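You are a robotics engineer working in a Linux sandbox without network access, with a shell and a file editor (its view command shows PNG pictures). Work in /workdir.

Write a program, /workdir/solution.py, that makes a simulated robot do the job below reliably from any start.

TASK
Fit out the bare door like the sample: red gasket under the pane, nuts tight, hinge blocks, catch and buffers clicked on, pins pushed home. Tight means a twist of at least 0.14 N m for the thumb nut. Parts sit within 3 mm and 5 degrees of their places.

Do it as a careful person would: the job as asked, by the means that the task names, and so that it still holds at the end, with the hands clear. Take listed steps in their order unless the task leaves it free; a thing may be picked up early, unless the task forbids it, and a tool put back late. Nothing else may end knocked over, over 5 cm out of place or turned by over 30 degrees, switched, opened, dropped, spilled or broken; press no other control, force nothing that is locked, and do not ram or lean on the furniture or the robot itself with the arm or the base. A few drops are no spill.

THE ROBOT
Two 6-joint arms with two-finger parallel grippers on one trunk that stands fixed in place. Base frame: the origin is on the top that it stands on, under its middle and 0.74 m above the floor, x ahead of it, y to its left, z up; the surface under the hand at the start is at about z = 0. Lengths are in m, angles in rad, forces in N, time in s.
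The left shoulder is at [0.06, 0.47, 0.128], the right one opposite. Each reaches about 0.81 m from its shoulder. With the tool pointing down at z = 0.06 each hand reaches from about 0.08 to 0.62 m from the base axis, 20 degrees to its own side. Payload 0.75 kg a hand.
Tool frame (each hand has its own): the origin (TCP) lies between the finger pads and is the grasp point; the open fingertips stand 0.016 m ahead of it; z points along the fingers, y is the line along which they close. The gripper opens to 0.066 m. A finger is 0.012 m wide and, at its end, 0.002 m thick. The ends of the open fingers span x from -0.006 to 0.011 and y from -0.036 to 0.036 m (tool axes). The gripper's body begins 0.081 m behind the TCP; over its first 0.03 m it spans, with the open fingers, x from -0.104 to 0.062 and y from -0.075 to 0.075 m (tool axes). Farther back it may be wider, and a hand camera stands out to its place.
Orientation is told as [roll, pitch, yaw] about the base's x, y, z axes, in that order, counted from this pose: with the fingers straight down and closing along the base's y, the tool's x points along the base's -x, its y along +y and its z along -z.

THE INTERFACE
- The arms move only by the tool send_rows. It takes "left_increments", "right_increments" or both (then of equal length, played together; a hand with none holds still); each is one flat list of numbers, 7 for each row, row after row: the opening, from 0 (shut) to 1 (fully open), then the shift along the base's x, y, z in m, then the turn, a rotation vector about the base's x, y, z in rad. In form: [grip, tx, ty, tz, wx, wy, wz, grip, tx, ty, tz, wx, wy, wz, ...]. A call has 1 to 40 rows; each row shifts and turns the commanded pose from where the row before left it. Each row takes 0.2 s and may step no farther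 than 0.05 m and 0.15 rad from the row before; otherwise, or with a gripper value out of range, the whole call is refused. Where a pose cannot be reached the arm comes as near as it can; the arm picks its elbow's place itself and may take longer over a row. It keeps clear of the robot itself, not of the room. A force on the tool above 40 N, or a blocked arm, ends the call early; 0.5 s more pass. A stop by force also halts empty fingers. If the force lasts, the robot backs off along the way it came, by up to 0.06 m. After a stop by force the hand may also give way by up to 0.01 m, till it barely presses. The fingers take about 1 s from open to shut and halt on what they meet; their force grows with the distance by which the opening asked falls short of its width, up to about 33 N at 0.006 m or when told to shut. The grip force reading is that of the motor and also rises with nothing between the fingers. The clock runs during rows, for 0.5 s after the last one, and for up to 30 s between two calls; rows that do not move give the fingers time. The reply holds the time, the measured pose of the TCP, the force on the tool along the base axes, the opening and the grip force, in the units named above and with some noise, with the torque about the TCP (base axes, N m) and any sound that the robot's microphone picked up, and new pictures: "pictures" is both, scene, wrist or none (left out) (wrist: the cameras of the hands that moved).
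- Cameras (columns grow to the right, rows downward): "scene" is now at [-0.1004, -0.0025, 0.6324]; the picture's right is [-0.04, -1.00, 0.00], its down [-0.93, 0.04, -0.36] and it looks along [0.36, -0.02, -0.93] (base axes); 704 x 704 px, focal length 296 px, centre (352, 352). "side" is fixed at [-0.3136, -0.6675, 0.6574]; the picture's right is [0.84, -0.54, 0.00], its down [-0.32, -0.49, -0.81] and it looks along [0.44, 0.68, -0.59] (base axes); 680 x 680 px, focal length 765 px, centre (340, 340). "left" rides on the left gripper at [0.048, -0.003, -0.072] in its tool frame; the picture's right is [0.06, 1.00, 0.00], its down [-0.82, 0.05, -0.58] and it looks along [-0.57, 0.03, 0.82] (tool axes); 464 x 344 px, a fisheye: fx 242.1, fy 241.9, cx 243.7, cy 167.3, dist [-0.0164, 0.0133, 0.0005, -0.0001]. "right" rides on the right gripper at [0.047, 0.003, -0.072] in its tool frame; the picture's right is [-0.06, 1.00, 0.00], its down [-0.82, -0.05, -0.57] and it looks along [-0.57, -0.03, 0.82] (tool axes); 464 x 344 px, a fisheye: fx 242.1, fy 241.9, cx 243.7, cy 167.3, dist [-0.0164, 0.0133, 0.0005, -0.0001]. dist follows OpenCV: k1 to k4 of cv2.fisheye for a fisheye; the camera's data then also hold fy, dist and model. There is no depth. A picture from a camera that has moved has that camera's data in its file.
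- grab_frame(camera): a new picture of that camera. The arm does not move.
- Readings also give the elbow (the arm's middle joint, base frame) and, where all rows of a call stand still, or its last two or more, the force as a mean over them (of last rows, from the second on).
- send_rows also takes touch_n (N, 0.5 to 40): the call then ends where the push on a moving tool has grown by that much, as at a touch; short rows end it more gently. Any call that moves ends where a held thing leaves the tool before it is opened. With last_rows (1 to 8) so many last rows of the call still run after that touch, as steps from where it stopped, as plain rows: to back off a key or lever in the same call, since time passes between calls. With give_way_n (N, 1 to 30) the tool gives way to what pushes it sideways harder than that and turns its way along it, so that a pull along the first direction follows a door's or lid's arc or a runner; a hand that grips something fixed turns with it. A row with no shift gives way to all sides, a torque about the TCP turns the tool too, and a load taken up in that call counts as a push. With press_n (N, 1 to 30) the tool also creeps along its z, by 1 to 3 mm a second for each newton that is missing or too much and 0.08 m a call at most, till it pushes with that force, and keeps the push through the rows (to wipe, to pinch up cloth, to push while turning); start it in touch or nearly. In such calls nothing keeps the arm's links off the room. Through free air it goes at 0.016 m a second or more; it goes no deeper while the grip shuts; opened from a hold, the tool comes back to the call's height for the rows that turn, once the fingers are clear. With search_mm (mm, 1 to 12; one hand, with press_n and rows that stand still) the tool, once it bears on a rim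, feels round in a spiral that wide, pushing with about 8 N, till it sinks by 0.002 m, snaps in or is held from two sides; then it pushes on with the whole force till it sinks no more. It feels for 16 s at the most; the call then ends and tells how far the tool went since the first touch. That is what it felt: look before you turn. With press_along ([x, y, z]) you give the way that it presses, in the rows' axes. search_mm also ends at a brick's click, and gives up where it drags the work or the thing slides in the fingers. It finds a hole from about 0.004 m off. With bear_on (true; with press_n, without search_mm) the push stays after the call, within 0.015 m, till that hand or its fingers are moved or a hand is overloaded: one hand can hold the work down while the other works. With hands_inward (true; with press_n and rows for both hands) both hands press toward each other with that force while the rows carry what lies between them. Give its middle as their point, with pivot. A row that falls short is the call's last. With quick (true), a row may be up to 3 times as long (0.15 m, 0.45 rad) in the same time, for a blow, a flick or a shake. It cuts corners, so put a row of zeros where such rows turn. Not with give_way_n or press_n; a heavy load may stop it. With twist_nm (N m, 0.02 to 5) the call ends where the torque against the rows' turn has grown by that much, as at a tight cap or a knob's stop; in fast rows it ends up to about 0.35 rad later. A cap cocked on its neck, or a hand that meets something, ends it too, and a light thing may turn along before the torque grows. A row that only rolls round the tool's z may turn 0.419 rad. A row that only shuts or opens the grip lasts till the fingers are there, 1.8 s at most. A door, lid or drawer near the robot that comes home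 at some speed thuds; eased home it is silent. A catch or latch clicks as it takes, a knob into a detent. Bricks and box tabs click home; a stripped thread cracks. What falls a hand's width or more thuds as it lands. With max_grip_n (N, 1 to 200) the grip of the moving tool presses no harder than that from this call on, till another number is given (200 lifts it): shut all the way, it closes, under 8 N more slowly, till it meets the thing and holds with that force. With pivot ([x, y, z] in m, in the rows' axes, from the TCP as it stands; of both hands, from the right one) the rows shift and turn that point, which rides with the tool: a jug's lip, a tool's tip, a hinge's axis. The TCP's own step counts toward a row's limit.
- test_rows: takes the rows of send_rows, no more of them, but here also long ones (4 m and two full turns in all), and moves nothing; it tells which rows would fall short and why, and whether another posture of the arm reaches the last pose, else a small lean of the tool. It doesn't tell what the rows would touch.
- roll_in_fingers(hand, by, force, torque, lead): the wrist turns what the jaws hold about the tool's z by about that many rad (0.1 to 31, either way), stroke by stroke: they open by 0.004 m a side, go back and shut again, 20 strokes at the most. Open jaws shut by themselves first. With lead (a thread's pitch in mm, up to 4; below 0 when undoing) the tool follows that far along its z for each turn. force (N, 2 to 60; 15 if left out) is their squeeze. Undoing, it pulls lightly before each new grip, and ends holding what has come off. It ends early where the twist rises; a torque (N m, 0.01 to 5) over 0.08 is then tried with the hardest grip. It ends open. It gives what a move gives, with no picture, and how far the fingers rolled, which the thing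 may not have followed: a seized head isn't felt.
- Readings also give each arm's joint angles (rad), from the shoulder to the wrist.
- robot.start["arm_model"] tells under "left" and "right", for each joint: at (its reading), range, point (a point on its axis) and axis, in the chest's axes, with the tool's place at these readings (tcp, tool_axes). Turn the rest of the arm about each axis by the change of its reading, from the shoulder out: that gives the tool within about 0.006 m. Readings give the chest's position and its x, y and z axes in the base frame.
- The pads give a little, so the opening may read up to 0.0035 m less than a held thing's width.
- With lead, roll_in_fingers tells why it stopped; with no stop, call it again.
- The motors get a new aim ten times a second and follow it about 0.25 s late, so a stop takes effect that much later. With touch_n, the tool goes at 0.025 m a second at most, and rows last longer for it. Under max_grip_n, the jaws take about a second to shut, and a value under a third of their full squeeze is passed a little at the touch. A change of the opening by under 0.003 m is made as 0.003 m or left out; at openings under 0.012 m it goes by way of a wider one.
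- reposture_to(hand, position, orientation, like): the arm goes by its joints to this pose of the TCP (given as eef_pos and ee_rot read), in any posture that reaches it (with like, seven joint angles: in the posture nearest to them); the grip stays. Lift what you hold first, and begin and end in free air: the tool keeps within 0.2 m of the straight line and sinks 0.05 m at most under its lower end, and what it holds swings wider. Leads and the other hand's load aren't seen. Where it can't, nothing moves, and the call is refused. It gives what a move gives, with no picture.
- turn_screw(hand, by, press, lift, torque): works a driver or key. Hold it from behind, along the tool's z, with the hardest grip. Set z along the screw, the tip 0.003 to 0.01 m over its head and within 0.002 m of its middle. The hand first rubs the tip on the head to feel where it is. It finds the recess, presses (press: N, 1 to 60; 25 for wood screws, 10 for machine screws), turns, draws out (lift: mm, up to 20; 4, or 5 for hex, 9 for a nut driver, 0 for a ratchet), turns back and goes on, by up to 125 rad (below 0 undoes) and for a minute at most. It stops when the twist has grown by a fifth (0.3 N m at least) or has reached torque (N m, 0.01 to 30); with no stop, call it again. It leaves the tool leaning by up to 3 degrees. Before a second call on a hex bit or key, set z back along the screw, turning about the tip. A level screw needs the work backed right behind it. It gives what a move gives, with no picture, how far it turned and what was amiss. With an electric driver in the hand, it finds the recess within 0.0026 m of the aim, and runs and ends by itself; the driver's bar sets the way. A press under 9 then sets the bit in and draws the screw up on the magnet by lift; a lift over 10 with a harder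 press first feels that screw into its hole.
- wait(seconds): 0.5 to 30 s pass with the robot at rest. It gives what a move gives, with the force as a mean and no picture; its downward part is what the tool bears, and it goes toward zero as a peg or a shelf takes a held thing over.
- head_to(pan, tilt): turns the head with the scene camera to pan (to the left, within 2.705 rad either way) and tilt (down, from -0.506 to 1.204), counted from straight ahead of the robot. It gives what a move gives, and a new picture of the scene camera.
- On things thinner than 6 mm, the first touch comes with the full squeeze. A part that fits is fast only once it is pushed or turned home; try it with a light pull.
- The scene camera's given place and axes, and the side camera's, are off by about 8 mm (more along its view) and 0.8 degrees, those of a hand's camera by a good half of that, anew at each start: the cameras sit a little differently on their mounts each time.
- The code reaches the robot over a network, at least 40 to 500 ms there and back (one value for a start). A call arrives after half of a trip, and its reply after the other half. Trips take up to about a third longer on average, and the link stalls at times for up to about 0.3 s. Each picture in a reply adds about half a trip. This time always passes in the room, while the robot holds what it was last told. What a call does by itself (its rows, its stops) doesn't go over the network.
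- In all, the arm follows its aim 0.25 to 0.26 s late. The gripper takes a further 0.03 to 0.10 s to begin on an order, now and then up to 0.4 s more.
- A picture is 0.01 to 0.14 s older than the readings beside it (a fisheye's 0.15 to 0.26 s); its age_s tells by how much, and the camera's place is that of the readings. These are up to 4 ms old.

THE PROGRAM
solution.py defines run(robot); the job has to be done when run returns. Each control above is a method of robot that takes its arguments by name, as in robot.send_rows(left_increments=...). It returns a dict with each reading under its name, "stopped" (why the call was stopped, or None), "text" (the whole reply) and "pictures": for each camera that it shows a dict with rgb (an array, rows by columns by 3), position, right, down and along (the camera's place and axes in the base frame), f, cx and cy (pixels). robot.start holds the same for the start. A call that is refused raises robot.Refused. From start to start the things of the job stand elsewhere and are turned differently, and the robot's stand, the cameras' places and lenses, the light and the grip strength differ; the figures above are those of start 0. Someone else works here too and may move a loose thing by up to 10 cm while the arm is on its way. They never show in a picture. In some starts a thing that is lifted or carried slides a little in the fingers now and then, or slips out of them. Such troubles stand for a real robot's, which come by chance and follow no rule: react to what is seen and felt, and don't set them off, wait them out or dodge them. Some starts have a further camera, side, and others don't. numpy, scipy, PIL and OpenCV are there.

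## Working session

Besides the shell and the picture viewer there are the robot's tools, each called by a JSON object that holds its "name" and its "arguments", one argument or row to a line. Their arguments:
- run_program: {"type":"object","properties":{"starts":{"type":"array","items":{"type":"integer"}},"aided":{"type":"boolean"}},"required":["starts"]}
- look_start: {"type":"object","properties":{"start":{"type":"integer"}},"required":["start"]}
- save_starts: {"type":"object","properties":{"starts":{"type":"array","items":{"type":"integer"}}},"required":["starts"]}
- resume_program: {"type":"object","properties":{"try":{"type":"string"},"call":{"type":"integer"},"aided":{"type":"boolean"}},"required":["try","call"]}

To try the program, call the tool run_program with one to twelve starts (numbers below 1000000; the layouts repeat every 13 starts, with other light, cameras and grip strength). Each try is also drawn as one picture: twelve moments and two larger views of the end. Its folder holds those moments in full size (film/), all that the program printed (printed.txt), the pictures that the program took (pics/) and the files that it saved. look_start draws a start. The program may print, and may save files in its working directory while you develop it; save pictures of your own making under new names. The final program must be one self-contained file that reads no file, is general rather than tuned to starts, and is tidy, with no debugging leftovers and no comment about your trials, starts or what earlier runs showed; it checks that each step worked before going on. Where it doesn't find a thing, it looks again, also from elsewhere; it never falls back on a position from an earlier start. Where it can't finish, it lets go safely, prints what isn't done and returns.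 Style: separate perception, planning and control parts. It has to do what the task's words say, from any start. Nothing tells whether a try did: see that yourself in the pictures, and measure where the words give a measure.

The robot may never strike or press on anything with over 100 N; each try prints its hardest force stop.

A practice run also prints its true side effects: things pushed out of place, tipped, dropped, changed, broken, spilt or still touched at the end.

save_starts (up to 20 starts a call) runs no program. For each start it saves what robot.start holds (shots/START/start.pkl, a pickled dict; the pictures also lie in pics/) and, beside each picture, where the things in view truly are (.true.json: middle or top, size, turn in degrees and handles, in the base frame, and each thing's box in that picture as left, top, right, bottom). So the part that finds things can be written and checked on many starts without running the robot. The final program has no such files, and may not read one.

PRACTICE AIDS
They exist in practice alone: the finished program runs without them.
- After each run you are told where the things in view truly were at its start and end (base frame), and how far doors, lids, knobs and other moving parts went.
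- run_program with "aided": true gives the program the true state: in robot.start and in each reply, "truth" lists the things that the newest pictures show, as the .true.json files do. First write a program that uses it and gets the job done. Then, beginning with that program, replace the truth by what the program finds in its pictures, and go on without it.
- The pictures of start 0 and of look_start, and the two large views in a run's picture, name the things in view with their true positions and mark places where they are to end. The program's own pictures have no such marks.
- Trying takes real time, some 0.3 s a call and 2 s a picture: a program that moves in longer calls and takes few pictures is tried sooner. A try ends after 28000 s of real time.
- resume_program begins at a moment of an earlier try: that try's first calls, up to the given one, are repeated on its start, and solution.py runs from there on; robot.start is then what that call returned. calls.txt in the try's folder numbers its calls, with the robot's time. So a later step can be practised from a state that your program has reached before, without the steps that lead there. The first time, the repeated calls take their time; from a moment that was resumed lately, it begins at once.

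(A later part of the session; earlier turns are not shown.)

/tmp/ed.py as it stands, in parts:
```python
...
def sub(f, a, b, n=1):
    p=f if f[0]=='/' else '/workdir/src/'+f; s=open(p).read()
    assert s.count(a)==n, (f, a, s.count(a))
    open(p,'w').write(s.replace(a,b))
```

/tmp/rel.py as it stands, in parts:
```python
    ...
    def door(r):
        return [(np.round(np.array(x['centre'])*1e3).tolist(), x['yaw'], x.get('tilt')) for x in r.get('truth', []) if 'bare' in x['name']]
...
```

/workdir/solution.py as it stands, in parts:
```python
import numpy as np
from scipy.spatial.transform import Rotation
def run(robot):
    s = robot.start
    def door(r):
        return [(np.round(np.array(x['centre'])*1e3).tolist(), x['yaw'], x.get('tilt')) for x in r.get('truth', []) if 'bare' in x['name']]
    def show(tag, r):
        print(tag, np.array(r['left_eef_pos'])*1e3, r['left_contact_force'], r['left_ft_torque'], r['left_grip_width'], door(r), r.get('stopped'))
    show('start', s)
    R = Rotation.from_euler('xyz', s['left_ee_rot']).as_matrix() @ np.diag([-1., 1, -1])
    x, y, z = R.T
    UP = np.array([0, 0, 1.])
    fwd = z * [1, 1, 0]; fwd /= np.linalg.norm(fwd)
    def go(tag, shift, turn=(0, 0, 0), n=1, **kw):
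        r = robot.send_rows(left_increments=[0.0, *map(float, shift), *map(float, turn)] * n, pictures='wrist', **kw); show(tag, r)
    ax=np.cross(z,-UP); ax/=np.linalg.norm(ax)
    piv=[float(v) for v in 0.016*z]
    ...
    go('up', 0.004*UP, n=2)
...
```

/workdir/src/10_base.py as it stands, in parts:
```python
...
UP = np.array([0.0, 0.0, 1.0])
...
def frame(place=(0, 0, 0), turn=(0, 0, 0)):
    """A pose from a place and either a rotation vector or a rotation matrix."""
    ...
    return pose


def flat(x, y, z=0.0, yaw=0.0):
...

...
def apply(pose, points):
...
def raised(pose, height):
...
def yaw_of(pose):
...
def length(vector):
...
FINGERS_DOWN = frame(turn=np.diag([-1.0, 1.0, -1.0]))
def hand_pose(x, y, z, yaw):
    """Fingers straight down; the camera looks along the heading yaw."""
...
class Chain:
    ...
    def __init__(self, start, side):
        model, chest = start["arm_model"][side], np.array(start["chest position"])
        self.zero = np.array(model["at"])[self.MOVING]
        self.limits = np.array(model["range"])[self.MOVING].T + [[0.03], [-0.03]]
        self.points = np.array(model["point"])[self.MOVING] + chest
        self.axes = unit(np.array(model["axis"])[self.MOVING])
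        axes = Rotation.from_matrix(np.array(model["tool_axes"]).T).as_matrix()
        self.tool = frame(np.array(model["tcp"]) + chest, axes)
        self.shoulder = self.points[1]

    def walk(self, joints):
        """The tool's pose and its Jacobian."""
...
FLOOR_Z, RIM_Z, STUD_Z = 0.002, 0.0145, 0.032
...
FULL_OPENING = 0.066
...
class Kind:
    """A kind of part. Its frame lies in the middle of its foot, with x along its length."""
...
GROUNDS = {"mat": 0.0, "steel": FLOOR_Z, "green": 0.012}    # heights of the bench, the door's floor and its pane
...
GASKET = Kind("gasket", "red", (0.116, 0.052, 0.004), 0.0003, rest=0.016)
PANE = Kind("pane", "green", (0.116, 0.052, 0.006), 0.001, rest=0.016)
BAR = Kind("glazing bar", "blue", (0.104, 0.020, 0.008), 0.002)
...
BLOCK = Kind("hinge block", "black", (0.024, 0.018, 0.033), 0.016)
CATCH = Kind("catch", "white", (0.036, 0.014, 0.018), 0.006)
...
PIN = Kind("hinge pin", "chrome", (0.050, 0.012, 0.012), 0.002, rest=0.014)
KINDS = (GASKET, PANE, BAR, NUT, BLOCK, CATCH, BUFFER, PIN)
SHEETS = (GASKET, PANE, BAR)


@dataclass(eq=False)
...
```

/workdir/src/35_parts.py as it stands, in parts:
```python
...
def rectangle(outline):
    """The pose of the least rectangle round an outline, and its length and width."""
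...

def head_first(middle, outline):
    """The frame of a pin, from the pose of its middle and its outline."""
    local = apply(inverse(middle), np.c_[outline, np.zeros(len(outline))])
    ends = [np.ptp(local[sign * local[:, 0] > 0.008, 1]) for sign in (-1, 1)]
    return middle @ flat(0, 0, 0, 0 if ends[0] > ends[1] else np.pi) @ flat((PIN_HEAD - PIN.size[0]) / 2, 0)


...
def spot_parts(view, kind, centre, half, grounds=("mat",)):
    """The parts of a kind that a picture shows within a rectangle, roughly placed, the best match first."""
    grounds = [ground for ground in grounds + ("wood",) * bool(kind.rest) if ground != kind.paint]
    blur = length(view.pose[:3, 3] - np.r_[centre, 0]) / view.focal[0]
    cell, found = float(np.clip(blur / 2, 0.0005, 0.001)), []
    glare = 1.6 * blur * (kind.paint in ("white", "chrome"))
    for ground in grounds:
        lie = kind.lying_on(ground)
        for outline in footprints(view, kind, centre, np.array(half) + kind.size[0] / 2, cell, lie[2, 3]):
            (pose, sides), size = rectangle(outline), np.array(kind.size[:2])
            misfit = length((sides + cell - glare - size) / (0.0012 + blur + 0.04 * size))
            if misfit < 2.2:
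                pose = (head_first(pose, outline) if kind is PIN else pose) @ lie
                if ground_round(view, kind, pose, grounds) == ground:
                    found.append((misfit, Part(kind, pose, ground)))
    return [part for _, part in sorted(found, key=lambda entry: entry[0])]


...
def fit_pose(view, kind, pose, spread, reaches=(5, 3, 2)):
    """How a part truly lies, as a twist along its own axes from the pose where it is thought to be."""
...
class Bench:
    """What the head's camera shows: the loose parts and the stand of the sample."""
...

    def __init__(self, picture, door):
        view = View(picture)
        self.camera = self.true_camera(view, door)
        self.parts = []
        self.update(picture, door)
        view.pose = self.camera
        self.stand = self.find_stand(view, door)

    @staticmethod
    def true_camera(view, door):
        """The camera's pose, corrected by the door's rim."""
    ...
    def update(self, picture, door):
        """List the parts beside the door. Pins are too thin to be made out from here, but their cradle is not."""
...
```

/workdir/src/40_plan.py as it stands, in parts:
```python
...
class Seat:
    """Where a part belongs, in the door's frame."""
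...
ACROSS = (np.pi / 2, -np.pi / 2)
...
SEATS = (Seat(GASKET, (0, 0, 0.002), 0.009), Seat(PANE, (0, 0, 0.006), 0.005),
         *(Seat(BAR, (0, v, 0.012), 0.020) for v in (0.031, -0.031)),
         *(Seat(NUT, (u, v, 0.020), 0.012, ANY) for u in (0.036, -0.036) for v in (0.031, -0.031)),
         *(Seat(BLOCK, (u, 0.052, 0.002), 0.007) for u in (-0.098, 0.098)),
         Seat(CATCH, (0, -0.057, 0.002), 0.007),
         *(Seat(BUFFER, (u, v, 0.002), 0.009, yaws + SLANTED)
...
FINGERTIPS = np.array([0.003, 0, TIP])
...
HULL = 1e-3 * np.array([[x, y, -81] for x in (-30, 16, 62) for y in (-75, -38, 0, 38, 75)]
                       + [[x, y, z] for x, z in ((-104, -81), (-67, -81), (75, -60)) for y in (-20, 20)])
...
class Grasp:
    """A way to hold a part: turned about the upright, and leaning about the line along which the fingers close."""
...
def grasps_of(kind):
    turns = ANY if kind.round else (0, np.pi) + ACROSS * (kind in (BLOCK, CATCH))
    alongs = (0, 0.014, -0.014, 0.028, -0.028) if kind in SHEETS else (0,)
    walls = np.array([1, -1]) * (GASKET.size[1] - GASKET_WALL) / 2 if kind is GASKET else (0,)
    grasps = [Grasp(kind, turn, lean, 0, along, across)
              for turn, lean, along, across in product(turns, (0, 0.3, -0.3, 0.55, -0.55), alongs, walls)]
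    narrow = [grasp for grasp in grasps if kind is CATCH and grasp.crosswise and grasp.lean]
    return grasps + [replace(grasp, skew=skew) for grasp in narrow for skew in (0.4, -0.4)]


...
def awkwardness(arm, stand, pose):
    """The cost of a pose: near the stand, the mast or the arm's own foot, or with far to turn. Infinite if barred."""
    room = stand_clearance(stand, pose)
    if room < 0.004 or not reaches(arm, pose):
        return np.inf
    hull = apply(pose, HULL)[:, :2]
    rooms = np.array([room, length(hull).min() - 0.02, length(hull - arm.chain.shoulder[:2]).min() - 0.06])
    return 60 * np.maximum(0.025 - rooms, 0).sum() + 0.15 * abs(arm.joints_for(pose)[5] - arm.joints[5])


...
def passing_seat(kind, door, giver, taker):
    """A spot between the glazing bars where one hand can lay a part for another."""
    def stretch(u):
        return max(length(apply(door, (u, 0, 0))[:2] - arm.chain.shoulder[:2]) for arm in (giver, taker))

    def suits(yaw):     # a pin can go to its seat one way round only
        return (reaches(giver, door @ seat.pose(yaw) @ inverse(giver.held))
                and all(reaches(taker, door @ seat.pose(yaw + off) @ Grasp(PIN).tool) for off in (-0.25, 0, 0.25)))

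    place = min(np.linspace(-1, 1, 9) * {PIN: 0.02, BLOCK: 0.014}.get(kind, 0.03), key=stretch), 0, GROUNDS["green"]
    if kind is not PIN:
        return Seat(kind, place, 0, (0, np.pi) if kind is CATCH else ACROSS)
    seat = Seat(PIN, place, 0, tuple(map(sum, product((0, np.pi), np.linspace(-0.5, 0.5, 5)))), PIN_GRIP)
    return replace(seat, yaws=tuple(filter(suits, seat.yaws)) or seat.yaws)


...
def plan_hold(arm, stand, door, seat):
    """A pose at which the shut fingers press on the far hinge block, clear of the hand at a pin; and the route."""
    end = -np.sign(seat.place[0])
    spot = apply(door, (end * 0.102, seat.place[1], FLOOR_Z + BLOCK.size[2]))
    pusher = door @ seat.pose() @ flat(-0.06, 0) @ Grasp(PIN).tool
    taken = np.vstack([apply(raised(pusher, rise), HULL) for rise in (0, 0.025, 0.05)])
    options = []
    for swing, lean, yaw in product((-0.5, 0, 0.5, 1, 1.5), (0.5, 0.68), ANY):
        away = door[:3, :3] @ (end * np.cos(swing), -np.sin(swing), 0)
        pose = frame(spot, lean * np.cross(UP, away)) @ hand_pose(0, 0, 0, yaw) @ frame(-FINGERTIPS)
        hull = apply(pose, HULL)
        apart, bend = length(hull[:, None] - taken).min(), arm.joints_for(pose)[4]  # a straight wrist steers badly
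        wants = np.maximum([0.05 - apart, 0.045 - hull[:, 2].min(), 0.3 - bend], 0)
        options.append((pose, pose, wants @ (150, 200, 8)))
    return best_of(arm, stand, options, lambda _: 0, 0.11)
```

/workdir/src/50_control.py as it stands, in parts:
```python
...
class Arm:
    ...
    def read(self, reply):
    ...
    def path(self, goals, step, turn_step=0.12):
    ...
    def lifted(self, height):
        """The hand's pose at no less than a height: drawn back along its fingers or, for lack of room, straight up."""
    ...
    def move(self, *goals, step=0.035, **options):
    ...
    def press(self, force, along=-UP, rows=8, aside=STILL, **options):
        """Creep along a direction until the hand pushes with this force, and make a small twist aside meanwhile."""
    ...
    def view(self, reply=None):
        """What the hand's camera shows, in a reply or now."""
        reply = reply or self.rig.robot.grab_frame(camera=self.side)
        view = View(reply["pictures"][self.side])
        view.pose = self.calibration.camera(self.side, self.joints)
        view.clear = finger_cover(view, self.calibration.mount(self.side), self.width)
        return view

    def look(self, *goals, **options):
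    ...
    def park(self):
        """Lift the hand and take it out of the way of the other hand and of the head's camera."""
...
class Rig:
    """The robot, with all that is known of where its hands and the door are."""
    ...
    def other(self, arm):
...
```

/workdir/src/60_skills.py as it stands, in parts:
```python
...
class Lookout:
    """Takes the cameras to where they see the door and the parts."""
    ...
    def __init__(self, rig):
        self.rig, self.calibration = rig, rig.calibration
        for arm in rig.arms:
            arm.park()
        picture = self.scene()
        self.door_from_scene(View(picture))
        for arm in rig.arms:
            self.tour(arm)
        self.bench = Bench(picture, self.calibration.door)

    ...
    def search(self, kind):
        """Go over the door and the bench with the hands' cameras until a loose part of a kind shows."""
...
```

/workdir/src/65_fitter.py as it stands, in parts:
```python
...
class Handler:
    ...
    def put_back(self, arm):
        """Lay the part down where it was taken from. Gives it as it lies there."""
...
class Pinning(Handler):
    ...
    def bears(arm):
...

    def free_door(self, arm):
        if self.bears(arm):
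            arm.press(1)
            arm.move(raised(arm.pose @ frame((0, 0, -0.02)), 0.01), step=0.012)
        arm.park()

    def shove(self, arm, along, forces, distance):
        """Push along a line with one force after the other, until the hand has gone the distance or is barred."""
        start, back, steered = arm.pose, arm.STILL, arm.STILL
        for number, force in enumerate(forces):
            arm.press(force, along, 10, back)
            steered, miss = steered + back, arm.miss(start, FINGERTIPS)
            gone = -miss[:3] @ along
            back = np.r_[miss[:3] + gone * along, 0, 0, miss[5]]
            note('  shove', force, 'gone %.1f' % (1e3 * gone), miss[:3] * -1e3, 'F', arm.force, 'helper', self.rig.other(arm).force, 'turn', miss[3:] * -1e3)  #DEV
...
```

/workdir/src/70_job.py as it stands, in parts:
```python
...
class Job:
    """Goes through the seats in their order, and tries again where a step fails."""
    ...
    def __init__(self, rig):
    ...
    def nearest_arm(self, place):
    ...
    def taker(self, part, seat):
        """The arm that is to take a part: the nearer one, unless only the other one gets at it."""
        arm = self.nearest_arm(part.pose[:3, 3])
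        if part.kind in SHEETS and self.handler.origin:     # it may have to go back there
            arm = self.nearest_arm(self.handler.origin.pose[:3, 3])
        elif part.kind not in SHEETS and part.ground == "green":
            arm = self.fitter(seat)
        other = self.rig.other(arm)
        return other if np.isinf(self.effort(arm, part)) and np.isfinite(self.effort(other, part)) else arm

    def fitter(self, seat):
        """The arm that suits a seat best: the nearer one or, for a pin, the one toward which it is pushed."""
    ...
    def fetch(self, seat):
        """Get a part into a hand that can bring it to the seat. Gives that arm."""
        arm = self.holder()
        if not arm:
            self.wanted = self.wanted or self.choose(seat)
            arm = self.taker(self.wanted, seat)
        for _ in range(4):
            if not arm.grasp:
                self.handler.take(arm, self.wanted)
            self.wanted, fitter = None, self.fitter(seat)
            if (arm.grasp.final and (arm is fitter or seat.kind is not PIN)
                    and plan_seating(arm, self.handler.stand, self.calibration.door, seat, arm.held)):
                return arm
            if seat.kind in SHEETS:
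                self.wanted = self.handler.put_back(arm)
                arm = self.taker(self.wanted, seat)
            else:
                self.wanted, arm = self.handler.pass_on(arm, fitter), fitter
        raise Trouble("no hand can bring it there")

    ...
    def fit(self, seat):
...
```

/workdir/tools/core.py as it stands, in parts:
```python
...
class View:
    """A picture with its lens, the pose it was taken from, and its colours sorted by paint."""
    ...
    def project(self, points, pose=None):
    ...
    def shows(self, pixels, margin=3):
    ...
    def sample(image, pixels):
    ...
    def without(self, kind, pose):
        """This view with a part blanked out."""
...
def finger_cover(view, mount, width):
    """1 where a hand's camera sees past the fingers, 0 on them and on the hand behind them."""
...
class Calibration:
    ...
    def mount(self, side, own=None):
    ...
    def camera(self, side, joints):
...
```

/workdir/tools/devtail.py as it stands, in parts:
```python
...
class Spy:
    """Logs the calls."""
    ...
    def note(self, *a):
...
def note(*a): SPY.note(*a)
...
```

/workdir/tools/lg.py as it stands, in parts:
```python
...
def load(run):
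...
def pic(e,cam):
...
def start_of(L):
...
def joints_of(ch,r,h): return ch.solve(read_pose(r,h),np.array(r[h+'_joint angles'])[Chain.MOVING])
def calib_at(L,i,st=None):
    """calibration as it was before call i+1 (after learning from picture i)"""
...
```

View /workdir/view/a.png

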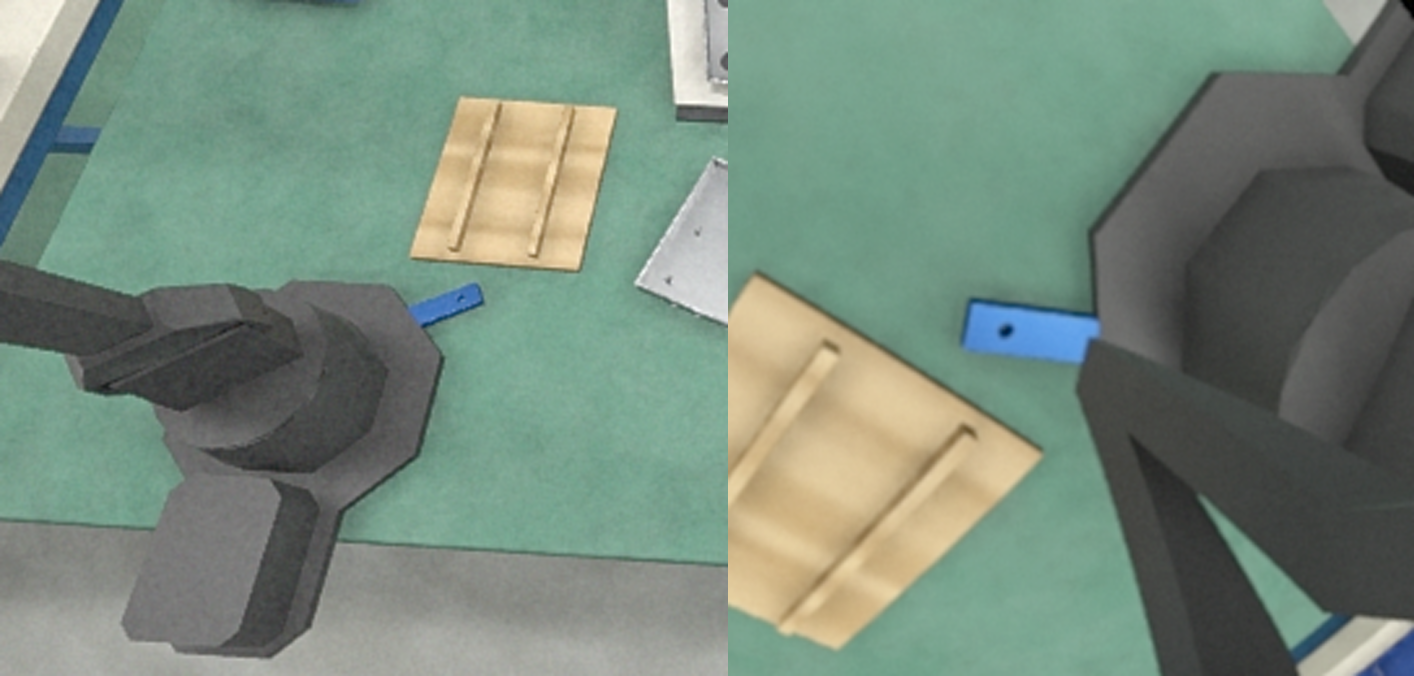

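```bash
cd /workdir && cat tools/moves.py | head -40; ls runs | tr '\n' ' ' | cut -c1-3000
```

```text
"""loose things that changed place while no hand held them"""
from lg import *
names=('window gasket','laser window pane','glazing bar','thumb nut','hinge block','hinge pin','catch','buffer')
tot=0
for d in sorted(glob.glob('/workdir/runs/0*_start*')):
    run=os.path.basename(d)
    if run[:3]<'009' or (len(sys.argv)>1 and run[:3] not in sys.argv[1:]): continue
    L=load(run); out=[]; known={}
    tot+=1
    for e in L:
        r=e['r']
        if not r.get('truth'): continue
        for x in r['truth']:
            if 'sample' in x['name'] or not any(n in x['name'] for n in names): continue
            c=np.array(x['centre'])
            door=[y for y in r['truth'] if 'bare' in y['name']]
            if c[2]>0.024: continue
            if door:
                dd=flat(*door[0]['centre'][:2],0,np.radians(door[0]['yaw']))
                if on_door(dd,c,0.0): continue
            k=known.setdefault(x['name'],[])
            if not any(length(c[:2]-p[:2])<0.02 for p in k):
                if e['n']>3 and k and ('buffer' not in x['name'] or len(k)>=4): out.append('%d:%s %s t%s [%s]'%(e['n'],x['name'],np.round(c*1e3).astype(int).tolist(),x.get('tilt'),e.get('tag')))
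                k.append(c)
    if out: print(run,len(L),'; '.join(out)[:300])
print(tot)
002_start0 003_start0 003_start1 003_start2 004_start0 004_start15 004_start18 004_start25 004_start7 004_start9 005_start0 005_start1 005_start2 005_start3 005_start4 005_start5 006_start0 006_start1 006_start2 006_start4 006_start5 006_start7 007_start0 007_start1 007_start2 007_start3 008_start0 008_start1 008_start2 009_start0 009_start1 009_start2 009_start3 009_start4 009_start5 010_start0 010_start1 010_start2 010_start3 010_start4 010_start5 011_start2 011_start20 011_start21 011_start22 011_start23 011_start24 011_start26 011_start27 012_start26 012_start27 013_start29 013_start30 013_start31 013_start32 013_start38 013_start40 014_start38 015_start31 015_start38 016_start41 016_start42 016_start43 016_start44 016_start45 016_start46 016_start47 016_start48 016_start49 016_start50 016_start51 016_start53 017_start41 017_start42 017_start43 017_start44 017_start45 017_start46 017_start47 017_start48 017_start49 017_start50 017_start51 017_start53 018_start26 018_start42 018_start43 018_start44 018_start45 018_start46 018_start47 018_start48 018_start50 018_start53 019_start41 019_start43 019_start45 019_start46 019_start47 019_start50 019_start53 019_start55 019_start57 019_start61 020_start39 020_start40 020_start41 020_start42 020_start43 020_start44 020_start45 020_start46 020_start47 020_start48 021_start42 021_start43 021_start45 021_start46 021_start53 021_start65 021_start67 021_start70 021_start73 021_start74 021_start75 021_start76 022_start75 023_start75 024_start75 
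```

```bash
cd /workdir && timeout 550 ./py tools/moves.py 009 010 011 012 013 014 015 016 017 018 019 021 2>&1 | cut -c1-260
```

```text
009_start2 262 38:window gasket [194, 166, 14] t6 [place gasket]
010_start2 221 111:glazing bar [108, 177, 12] t9 [place glazing bar]
011_start27 978 535:thumb nut [18, -22, 7] t0 [take thumb nut]
012_start26 909 234:thumb nut [13, -192, 7] t0 [take thumb nut]
016_start49 972 461:thumb nut [84, -232, 7] t0 [take thumb nut]
017_start42 351 103:glazing bar [51, 175, 4] t0 [take glazing bar]
017_start46 459 79:window gasket [212, 275, 18] t10 [place gasket]
017_start49 348 87:glazing bar [-27, 265, 4] t0 [take glazing bar]
017_start53 367 167:hinge block [179, -88, 16] t0 [take hinge block]
018_start26 312 101:glazing bar [82, 293, 5] t4 [take glazing bar]
018_start45 487 127:hinge block [190, -119, 9] t90 [take hinge block]
018_start47 321 69:laser window pane [228, 185, 16] t6 [place pane]
018_start50 328 106:glazing bar [99, 343, 4] t0 [take glazing bar]
018_start53 172 53:window gasket [214, 278, 13] t11 [place gasket]
019_start47 98 53:window gasket [202, 192, 18] t25 [place gasket]
021_start53 462 104:glazing bar [137, 397, 4] t0 [take glazing bar]
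021_start73 361 159:hinge block [154, -291, 16] t0 [take hinge block]
87
```

```bash
cd /workdir && ls exp; cat tools/build.py; sed -n 1,80p exp/spy.py 2>/dev/null || grep -l "class Spy" -r . --include=*.py | head
```

```text
e1.py
e1run.py
e2.py
e3.py
e4.py
j1.py
j2.py
j3.py
k1.py
k2.py
k3.py
k4.py
k5.py
import sys,glob,re
src=''.join(open(f).read() for f in sorted(glob.glob('/workdir/src/*.py')))
clean=''.join(l for l in src.splitlines(True) if not l.rstrip().endswith('#DEV'))
open('/workdir/tools/core.py','w').write(clean)
if len(sys.argv)>1: src+='\n\n'+open('/workdir/tools/devtail.py').read()+''.join('\n\n'+open(f).read() for f in sys.argv[1:])
else: src=clean
open('/workdir/solution.py','w').write(src); compile(src,'solution.py','exec')
./tools/devtail.py
./runs/007_start1/solution.py
./runs/014_start38/solution.py
./runs/018_start44/solution.py
./runs/016_start43/solution.py
./runs/020_start42/solution.py
./runs/010_start5/solution.py
./runs/013_start31/solution.py
./runs/005_start4/solution.py
./runs/021_start43/solution.py
```

```bash
cd /workdir && cat tools/devtail.py; grep -l "resum\|calib_at\|pickle.load" exp/*.py; cat > solution.py <<'EOF'
def run(robot):
    print(list(robot.start), list(robot.start['pictures']))
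EOF
```

```text
# ---------------------------------------------------------------- development only
import os, pickle, time, re, traceback
np.set_printoptions(precision=1, suppress=True, linewidth=200, floatmode='fixed', sign=' ')
START = int(re.search(r'start(\d+)', os.getcwd()).group(1)) if re.search(r'start(\d+)', os.getcwd()) else -1


class Spy:
    """Logs the calls."""
    def __init__(self, robot):
        self.inner, self.start, self.Refused = robot, robot.start, robot.Refused
        self.count, self.rig, self.t, self.truth, self.tag = 0, None, robot.start.get('t', 0), robot.start.get('truth'), ''
        self.file = open('log.pkl', 'wb'); self.notes = open('notes.txt', 'w')
        self.dump(dict(n=0, name='start', r=self.strip(robot.start)))

    def strip(self, r):
        r = dict(r)
        r['pictures'] = {k: {a: b for a, b in v.items() if a != 'rgb'} for k, v in (r.get('pictures') or {}).items()}
        return r

    def dump(self, e):
        pickle.dump(e, self.file); self.file.flush()

    def note(self, *a):
        print('[%d %.0fs]' % (self.count, self.t), *a, file=self.notes, flush=True)

    def __getattr__(self, name):
        f = getattr(self.inner, name)
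        def call(**kw):
            self.count += 1
            pre = None
            if self.rig:
                c = self.rig.calibration
                pre = dict(state=c.state.copy(), cov=c.covariance.astype(np.float64).copy(), window=c.window_open,
                           joints={s: a.joints.copy() for s, a in ((a.side, a) for a in self.rig.arms)},
                           slack={a.side: a.slack.copy() for a in self.rig.arms}, held={a.side: None if a.grasp is None else (a.grasp.kind.name, a.held.copy()) for a in self.rig.arms})
            try:
                r = f(**kw)
            except self.Refused as e:
                self.note('REFUSED', name, str(e)[:300]); raise
            self.t = r.get('t', self.t)
            if r.get('truth'): self.truth = r['truth']
            self.dump(dict(n=self.count, name=name, kw=kw, r=self.strip(r), pre=pre, tag=self.tag))
            extra = [l for l in r.get('text', '').split('\n') if not re.match(r'(t:|left_|right_|left joints|right joints|chest|head pan|taken|every row|picture|stops so far)', l)]
            if r.get('stopped') or (extra and name != 'test_rows'):
                self.note('  >', name, 'STOP:' + str(r['stopped'])[:200] if r.get('stopped') else '', ' | '.join(extra)[:400])
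            return r
        return call


SPY = None
def note(*a): SPY.note(*a)
def fs(f): return 'NONE' if not f else 'sur %.0f share %.2f %s' % (f.surprise, f.share, ' '.join('%d/%d' % x for x in zip(f.support, f.shown) if x[1] or x[0]))
```

```bash
cd /workdir && cat > /tmp/e3.py <<'EOF'
import sys; sys.path.insert(0,'/tmp')
from ed import sub
# the helper hand
sub('40_plan.py', """    spot = apply(door, (end * 0.102, seat.place[1], FLOOR_Z + BLOCK.size[2]))
""", """    top = apply(door, (end * 0.098, seat.place[1], FLOOR_Z + BLOCK.size[2]))
""")
sub('40_plan.py', """        pose = frame(spot, lean * np.cross(UP, away)) @ hand_pose(0, 0, 0, yaw) @ frame(-FINGERTIPS)
""", """        spot = top + 0.0045 * away      # the leaning fingers skid a little under load
        pose = frame(spot, lean * np.cross(UP, away)) @ hand_pose(0, 0, 0, yaw) @ frame(-FINGERTIPS)
""")
sub('40_plan.py', "options.append((pose, pose, wants @ (150, 200, 8)))", "options.append((pose, pose, wants @ (150, 200, 8) + 0.6 * abs(swing)))")
sub('65_fitter.py', """    def free_door(self, arm):
        if self.bears(arm):
            arm.press(1)
            arm.move(raised(arm.pose @ frame((0, 0, -0.02)), 0.01), step=0.012)
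        arm.park()
""", """    def free_door(self, arm):
        \"\"\"Lift the hand off the door. If the door comes along, the fingers have snagged and are stood upright first.\"\"\"
        if self.bears(arm):
            arm.press(1)
            resting = arm.pose
            arm.move(raised(resting @ frame((0, 0, -0.02)), 0.01), step=0.012, still=2)
            note('  lifted F', arm.force)  #DEV
            if arm.force[2] < -6:
                arm.move(resting, step=0.012)
                self.rig.other(arm).park()
                upright = hand_pose(*apply(resting, FINGERTIPS), yaw_of(resting @ FINGERS_DOWN)) @ frame(-FINGERTIPS)
                arm.move(raised(upright, 0.006), raised(upright, 0.025), step=0.012)
        arm.park()
""")
# bars under an arm's foot
sub('10_base.py', """SHEETS = (GASKET, PANE, BAR)
""", """SHEETS = (GASKET, PANE, BAR)
FOOT = Kind("foot of an arm", "black", (0.216, 0.216, 0.012), 0, round=True)    # it hides what gets under it
""")
sub('10_base.py', """        self.shoulder = self.points[1]
""", """        self.shoulder = self.points[1]
        self.foot = flat(*self.shoulder[:2])
""")
sub('50_control.py', """self.calibration.mount(self.side), self.width)
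        return view
""", """self.calibration.mount(self.side), self.width)
        return view.without(FOOT, self.chain.foot)
""")
sub('35_parts.py', """def head_first(middle, outline):""", """def drawn_out(view, pose, sides):
    \"\"\"A glazing bar's rectangle; drawn out to its whole length if it ends where the view is blocked.\"\"\"
    for sign in (1, -1):
        beyond = view.project(apply(pose, [(sign * (sides[0] / 2 + 0.008), 0, BAR.size[2] / 2)]))
        if 0.025 < sides[0] < 0.098 and not np.any(view.shows(beyond) * view.sample(view.clear, beyond)):
            return pose @ flat(sign * (BAR.size[0] - sides[0]) / 2, 0), np.array([BAR.size[0], sides[1]])
    return pose, sides


def head_first(middle, outline):""")
sub('35_parts.py', """            (pose, sides), size = rectangle(outline), np.array(kind.size[:2])
""", """            pose, sides = drawn_out(view, *rectangle(outline)) if kind is BAR else rectangle(outline)
""")
sub('35_parts.py', """    glare = 1.6 * blur""", """    size, glare = np.array(kind.size[:2]), 1.6 * blur""")
sub('35_parts.py', """    def __init__(self, picture, door):
        view = View(picture)
        self.camera = self.true_camera(view, door)
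""", """    def __init__(self, picture, door, feet):
        view = View(picture)
        self.camera, self.feet = self.true_camera(view, door), feet
""")
sub('35_parts.py', """        view.pose = self.camera
        parts = [""", """        view.pose = self.camera
        for foot in self.feet:
            view = view.without(FOOT, foot)
        parts = [""")
sub('60_skills.py', "Bench(picture, self.calibration.door)", "Bench(picture, self.calibration.door, [arm.chain.foot for arm in rig.arms])")
sub('40_plan.py', """    alongs = (0, 0.014, -0.014, 0.028, -0.028) if kind in SHEETS else (0,)
""", """    alongs = (0, 0.014, -0.014, 0.028, -0.028) + (0.042, -0.042) * (kind is BAR) if kind in SHEETS else (0,)
""")
sub('40_plan.py', """    rooms = np.array([room, length(hull).min() - 0.02, length(hull - arm.chain.shoulder[:2]).min() - 0.06])
""", """    rooms = np.array([room, length(hull).min() - 0.02, length(hull - shoulder).min() - 0.06,
                      length(apply(pose, FINGERTIPS)[:2] - shoulder) - FOOT.size[0] / 2])
""")
sub('40_plan.py', """    hull = apply(pose, HULL)[:, :2]
    rooms""", """    hull, shoulder = apply(pose, HULL)[:, :2], arm.chain.shoulder[:2]
    rooms""")
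sub('40_plan.py', """{PIN: 0.02, BLOCK: 0.014}.get(kind, 0.03), key=stretch), 0, GROUNDS["green"]
    if kind is not PIN:
        return Seat(kind, place, 0, (0, np.pi) if kind is CATCH else ACROSS)
""", """leeway, key=stretch), 0, GROUNDS["green"]
    if kind is not PIN:
        return Seat(kind, place, 0, (0, np.pi) if kind in (BAR, CATCH) else ACROSS)
""")
sub('40_plan.py', """    place = min(np.linspace(-1, 1, 9)""", """    leeway = {BAR: 0, BLOCK: 0.014, PIN: 0.02}.get(kind, 0.03)
    place = min(np.linspace(-1, 1, 9)""")
sub('70_job.py', """            if seat.kind in SHEETS:
                self.wanted = self.handler.put_back(arm)""", """            if seat.kind in (GASKET, PANE):
                self.wanted = self.handler.put_back(arm)""")
sub('70_job.py', """        if part.kind in SHEETS and self.handler.origin:     # it may have to go back there
            arm = self.nearest_arm(self.handler.origin.pose[:3, 3])
        elif part.kind not in SHEETS and part.ground == "green":
            arm = self.fitter(seat)
""", """        if part.kind in (GASKET, PANE) and self.handler.origin:     # it may have to go back there
            arm = self.nearest_arm(self.handler.origin.pose[:3, 3])
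        elif part.ground == "green":
            arm = self.fitter(seat)
""")
EOF
python3 /tmp/e3.py
cat > exp/resume.py <<'EOF'
def resumed(robot, run, call, done):
    """A Job as it stood after this call of an earlier try."""
    global SPY
    import glob
    L = []; f = open(f'/workdir/runs/{run}/log.pkl', 'rb')
    while True:
        try: L.append(pickle.load(f))
        except Exception: break
    files = sorted(glob.glob(f'/workdir/runs/{run}/pics/*.png'), key=lambda p: int(os.path.basename(p).split('_')[0]))
    by, cnt = {}, {}
    for p in files: by.setdefault(os.path.basename(p)[:-4].split('_')[1], []).append(p)
    scenes = []
    for e in L:
        for k, v in e['r']['pictures'].items():
            i = cnt.get(k, 0); cnt[k] = i + 1
            if e['n'] == 0 or (k == 'scene' and not scenes):
                v['rgb'] = cv2.imread(by[k][i])[..., ::-1]
                if e['n']: scenes.append(v)
    now = robot.start
    SPY = Spy(robot); SPY.start = L[0]['r']
    rig = Rig(SPY); SPY.rig = rig
    pre = L[call + 1]['pre']; c = rig.calibration
    last = next(e['r'] for e in L[call::-1] if 'left_eef_pos' in e['r'])
    notes = open(f'/workdir/runs/{run}/notes.txt').read()
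    kinds = {k.name: k for k in KINDS}
    for arm in rig.arms:
        arm.joints = None; arm.read(now if 'left_eef_pos' in now else last); arm.slack = pre['slack'][arm.side]
        arm.overhang = float(re.search(r'OVERHANG %s (\S+)' % arm.side, notes).group(1)) / 1e3
        arm.axis = arm.chain.pose(arm.joints + arm.slack + arm.SAG)[:3, 2]
        arm.opening = FULL_OPENING * next(e['kw'][arm.side + '_increments'][-7] for e in L[call::-1] if e['name'] == 'send_rows' and arm.side + '_increments' in e['kw'])
        if pre['held'][arm.side]:
            arm.grasp, arm.held = Grasp(kinds[pre['held'][arm.side][0]]), pre['held'][arm.side][1]
    c.state, c.covariance, c.window_open = pre['state'].copy(), pre['cov'].copy(), pre['window']
    rig.done = [SEATS[i] for i in done]
    first = next(e['pre'] for e in L if e.get('tag', '').startswith('take'))
    lookout = Lookout.__new__(Lookout); lookout.rig, lookout.calibration = rig, c
    lookout.bench = Bench(scenes[0], flat(*first['state'][38:40], 0, first['state'][40]), [arm.chain.foot for arm in rig.arms])
    job = Job.__new__(Job); job.rig, job.calibration, job.lookout = rig, c, lookout
    job.handler, job.wanted, job.misses = None, None, []
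    return job


def guarded(body):
    def run(robot):
        try:
            body(robot)
        except Exception:
            note(traceback.format_exc())
        note('END')
    return run
EOF
cat > exp/r1.py <<'EOF'
@guarded
def run(robot):
    job = resumed(robot, '021_start53', 104, (0, 1, 2))
    job.lookout.bench.parts = [p for p in job.lookout.bench.parts if p.kind is not BAR or p.pose[0, 3] > 0.08]
    Job.TRIES = 3
    job.rig.arms[1].move(job.rig.arms[1].lifted(0.1))
    job.fit(SEATS[3])
EOF
python3 tools/build.py exp/resume.py exp/r1.py && ./py - <<'EOF'
import sys; sys.path.insert(0,'/workdir/tools')
from lg import *
L=load('021_start53'); st=start_of(L)
C=calib_at(L,112,st)
first=[e for e in L if 'scene' in e['r']['pictures'] and e['n']][0]
b=Bench(pic(first,'scene'),C.door,[c.foot for c in C.chains.values()])
print([(p.kind.name,p.pose[:2,3]*1e3) for p in b.parts])
b.update(pic(L[112],'scene'),C.door)
print([(p.kind.name,p.pose[:2,3]*1e3,np.degrees(yaw_of(p.pose))) for p in b.parts if p.kind is BAR])
for n in (104,108,110):
    C=calib_at(L,n,st); j=joints_of(C.chains['left'],L[n]['r'],'left')
    v=View(pic(L[n],'left')); v.pose=C.camera('left',j); v.clear=finger_cover(v,C.mount('left'),L[n]['r']['left_grip_width']); v=v.without(FOOT,C.chains['left'].foot)
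    for p in spot_parts(v,BAR,(0.125,0.331),(0.12,0.12)):
        f=fit_pose(v,BAR,p.pose,[0.006,0.006,0.001,0.008,0.008,0.1],(14,7,4,2))
        print(n,p.pose[:2,3]*1e3,np.degrees(yaw_of(p.pose)),f and (f.share,f.values*1e3,f.support,f.shown))
EOF
```

```text
[('gasket', array([ 232.7,  344.8])), ('pane', array([ 316.7,  342.7])), ('glazing bar', array([ 124.5,  331.9])), ('glazing bar', array([  10.3,  278.3])), ('thumb nut', array([ 50.5, -80.0])), ('thumb nut', array([  30.4, -311.0])), ('thumb nut', array([  48.5, -167.0])), ('thumb nut', array([  43.0, -208.0])), ('hinge block', array([ 155.1, -206.4])), ('hinge block', array([236.5, -95.5])), ('catch', array([ 151.9, -339.8])), ('buffer', array([ 107.5, -130.0])), ('buffer', array([  18.5, -266.0])), ('buffer', array([  92.5, -221.5])), ('buffer', array([106.5, -95.0])), ('hinge pin', array([ 263.5, -211.1])), ('hinge pin', array([ 263.5, -211.1]))]
[('glazing bar', array([ 138.5,  396.9]), np.float64(116.56505012512207))]
104 [ 139.0  396.9] 116.86191940307616 (np.float64(0.9943181818181818), array([-0.9, -1.1, -1.1,  2.8,  5.4, -1.5]), array([  0,  66,  11,  27,   0,  71,   0]), array([  0,  65,  11,  28,   0,  72,   0]))
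108 [ 139.0  396.1] 117.40757560729979 (np.float64(0.9888888888888889), array([ 0.3, -0.2, -0.2, -0.1, -0.8, -2.2]), array([ 65,  11,  28,   0,  74,   0,   0]), array([ 65,  11,  28,   0,  76,   0,   0]))
110 [ 138.7  396.8] 117.34985351562499 (np.float64(1.0), array([ 0.8, -0.1, -0.1, -0.6, -1.4,  3.4]), array([ 61,   0,  28,  11,   0,  66,   0]), array([ 61,   0,  28,  11,   0,  66,   0]))
```

{"name": "resume_program", "arguments": {
  "try": "runs/021_start53",
  "call": 104,
  "aided": true
}}

```text
start 53: the program ran to its end; ended at 264 s after 62 calls; force stops 0; side effects: none; picture: runs/025_start53/film.png
truly, at the start (base frame, m): bare housing door middle [0.194, 0.075, 0.016], turned -111.0 degrees; window gasket middle [0.233, 0.345, 0.018], turned -91.0 degrees; laser window pane middle [0.317, 0.343, 0.019], turned -91.0 degrees; glazing bar middle [0.01, 0.279, 0.004], turned -107.0 degrees; glazing bar middle [0.124, 0.333, 0.004], turned -63.0 degrees; hinge pin middle [0.248, -0.2, 0.02], turned 70.0 degrees; hinge pin middle [0.28, -0.226, 0.02], turned 58.0 degrees; thumb nut middle [0.047, -0.167, 0.007], turned -96.0 degrees; thumb nut middle [0.049, -0.08, 0.007], turned -113.0 degrees; thumb nut middle [0.041, -0.209, 0.007], turned -115.0 degrees; thumb nut middle [0.028, -0.311, 0.007], turned -110.0 degrees; hinge block middle [0.236, -0.096, 0.016], turned -83.0 degrees; hinge block middle [0.153, -0.207, 0.016], turned -87.0 degrees; magnetic catch middle [0.149, -0.34, 0.009], turned -97.0 degrees; rubber buffer middle [0.105, -0.095, 0.009], turned -55.0 degrees; rubber buffer middle [0.092, -0.222, 0.009], turned -83.0 degrees
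truly, at the end (base frame, m): bare housing door middle [0.194, 0.075, 0.016], turned -111.0 degrees; window gasket middle [0.194, 0.075, 0.004], turned -111.0 degrees; laser window pane middle [0.194, 0.075, 0.009], turned -111.0 degrees; glazing bar middle [0.222, 0.064, 0.016], turned -111.0 degrees; glazing bar middle [0.165, 0.086, 0.016], turned -111.0 degrees; hinge pin middle [0.248, -0.2, 0.02], turned 70.0 degrees; hinge pin middle [0.28, -0.226, 0.02], turned 58.0 degrees; thumb nut middle [0.047, -0.167, 0.007], turned -96.0 degrees; thumb nut middle [0.049, -0.08, 0.007], turned -113.0 degrees; thumb nut middle [0.041, -0.209, 0.007], turned -115.0 degrees; thumb nut middle [0.028, -0.311, 0.007], turned -110.0 degrees; hinge block middle [0.236, -0.096, 0.016], turned -83.0 degrees; hinge block middle [0.153, -0.207, 0.016], turned -87.0 degrees; magnetic catch middle [0.149, -0.34, 0.009], turned -97.0 degrees; rubber buffer middle [0.105, -0.095, 0.009], turned -55.0 degrees; rubber buffer middle [0.092, -0.222, 0.009], turned -83.0 degrees
The glazing bar at (0, -31) mm on the door: the fingers do not get round the glazing bar.
```

```bash
cd /workdir; cut -c1-200 runs/025_start53/notes.txt
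```

```text
[1 190s] TAKE left glazing bar [ 123.7  333.5    0.0]
[3 192s]   tilt sur 0 share 0.99 63/63 11/11 28/28 73/74 | sur 0 share 0.99 65/65 11/11 28/28 75/77 [ -1.3  -2.1  -6.8   5.5 -12.0  -1.3]
[3 192s]   locate glazing bar mat sur 0 share 0.99 63/63 11/11 28/28 73/74 [ 0.1  0.2  0.0  0.0  0.0 -4.2]
[12 192s]   grasp turn 180 lean 0.3 at -28 0 crowd 0.00 1
[13 196s]   tilt sur 0 share 1.00 64/64 28/28 74/74 | sur 0 share 0.99 64/64 28/28 74/75 [  0.4   0.9   0.1   8.6 -18.0   1.7]
[13 196s]   locate glazing bar mat sur 0 share 1.00 64/64 28/28 74/74 [-0.9  0.1  0.0  0.0  0.0  0.5]
[16 200s]   pinch w 19.0
[16 200s]   gripped w 19.0 miss [ 0.7  0.4 -0.2  4.5 -4.9 -3.2] F [ 0.9 -0.4  5.7]
[17 202s]   held | sur 7 share 0.44 [ -3.1  -0.2  -0.7  -0.4   3.6 -20.5] | sur 32 share 0.69 [-11.1  -0.2 -14.0   2.5 658.6 -10.8] w 19.0
[17 202s] PLACE left glazing bar at (-0, 0) mm on the door
[20 208s]   door ok sur 1 share 1.00 29/29 55/55 51/51 [-0.8 -0.3  0.4 -0.1 -0.6  0.7]
[20 208s]   held | sur 10 share 0.55 [ -0.7  -0.1   0.1   3.0   1.9 -12.8] | sur 24 share 0.82 [ -7.5  -0.0 -12.6  -1.0 587.6  -3.9] w 19.0
[21 209s]   door ok sur 0 share 1.00 29/29 49/49 46/46 [-0.2 -0.1 -0.1  0.7 -0.8  0.9]
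[21 209s]   held | sur 10 share 0.65 [-0.9  0.1  0.2 -1.3  4.7  1.5] | sur 7 share 1.02 [ -2.6   0.0  -7.8   0.2 303.2   4.8] w 19.0
[21 209s]   SLID
[22 214s]   lower [ 1.8 -1.7  8.5] F [ 0.4  8.2 -0.7]
[23 215s]   lower [ 1.7 -1.0  2.8] F [-0.9  8.7  1.0]
[24 216s]   lower [ 0.6 -1.1  1.1] F [ 1.3 -2.5  8.6]
[25 217s]   lower [-0.7 -0.8  1.2] F [-1.0 10.2  8.6]
[27 220s] TAKE left glazing bar [ 195.1   72.9   12.0]
[33 224s]   tilt sur 0 share 0.98 148/148 28/28 145/148 25/28 | sur 1 share 0.99 148/148 28/28 146/148 26/28 [  0.9   0.4   0.1 120.6 -17.3  -0.2]
[33 224s]   locate glazing bar green sur 0 share 0.98 148/148 28/28 145/148 24/28 [ 0.7  0.5  0.0  0.0  0.0 -2.2]
[34 224s]   grasp turn 180 lean 0.0 at 0 0 crowd 0.34 1
[35 226s]   tilt sur 5 share 1.00 170/170 28/28 147/148 28/28 | sur 0 share 1.00 170/170 28/28 148/148 28/28 [-1.1 -0.1 -2.3 27.7 18.4 -1.4]
[35 226s]   locate glazing bar green sur 5 share 1.00 170/170 28/28 147/148 28/28 [-0.2 -0.6  0.0  0.0  0.0  0.3]
[39 231s] TROUBLE the fingers do not get round the glazing bar
[40 233s] TAKE left glazing bar [ 195.5   72.9   12.0]
[42 235s]   tilt sur 0 share 1.00 134/134 136/136 27/28 | sur 0 share 1.00 134/134 136/136 27/28 [ 1.3 -0.0  0.5 54.0 -8.8  0.6]
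[42 235s]   locate glazing bar green sur 0 share 1.00 134/134 136/136 28/28 [ 0.7  0.8  0.0  0.0  0.0 -0.2]
[43 235s]   grasp turn 0 lean 0.0 at 0 0 crowd 0.34 1
[44 242s]   tilt sur 0 share 1.00 148/148 28/28 148/148 27/28 | sur 0 share 1.00 148/148 28/28 148/148 27/28 [-1.0  0.7 -0.4 -7.3 -4.3 -0.8]
[44 242s]   locate glazing bar green sur 0 share 1.00 148/148 28/28 148/148 27/28 [-0.9 -0.6  0.0  0.0  0.0 -0.4]
[49 248s]   pinch w 18.7
[49 248s]   gripped w 18.7 miss [-4.9  1.8 -1.3 20.0  2.0 -4.2] F [  0.8   2.2  11.3]
[50 250s]   held | sur 2 share 1.03 [-0.3  0.2  0.7  1.5 21.6 -1.2] | sur 0 share 1.03 [-0.3  0.2  0.8  1.4 22.1 -1.2] w 18.7
[51 250s] PLACE left glazing bar at (0, -31) mm on the door
[53 252s]   door ok sur 1 share 0.99 28/29 59/59 55/56 [ 0.4  0.1  0.0  2.0 -1.6  1.5]
[53 252s]   held | sur 1 share 1.04 [ 0.0 -0.0 -0.2  1.7 -4.4  0.8] | sur 0 share 1.03 [ 0.1 -0.0 -0.6  1.9 -6.8  0.4] w 18.7
[54 253s]   door ok sur 0 share 0.98 28/29 48/48 49/50 [ 0.1 -0.0 -0.1  0.5  0.1  0.6]
[54 253s]   held | sur 1 share 1.01 [-0.0 -0.0 -0.2  1.3 -2.3 -0.6] | sur 0 share 1.01 [ 0.1  0.0 -0.7  1.1 -3.7 -0.8] w 18.7
[56 256s]     dip 4.5: 0.91 [ 0.4  0.2  2.5] F [ 0.2 -1.1  2.3]
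[57 257s]     dip 4.5: 1.23 [-0.0  0.9 -3.0] F [-0.1  1.0  2.2]
[57 257s]   enter [ 0.0  0.0] at [  0.8   0.4  13.5] tilt [-9.0  1.1 -0.9] F [-0.1  1.0  2.2]
[58 258s]   lower [-0.4  0.1  6.9] F [-0.8 -1.1  2.4]
[59 259s]   lower [-0.5 -0.0  0.7] F [-0.3  0.9  2.6]
[60 260s]   lower [-0.6  0.0  0.5] F [-1.6  2.0  7.8]
[62 264s]   door ok sur 0 share 0.99 35/35 58/59 66/67 [ 0.3  0.2 -0.2 -0.0 -0.5  0.5]
[62 264s]   SEATED sur 1 share 1.00 148/148 28/28 148/148 28/28 [  0.6   0.2  -0.7 -19.1  -3.0  -1.2]
[62 264s] END
```

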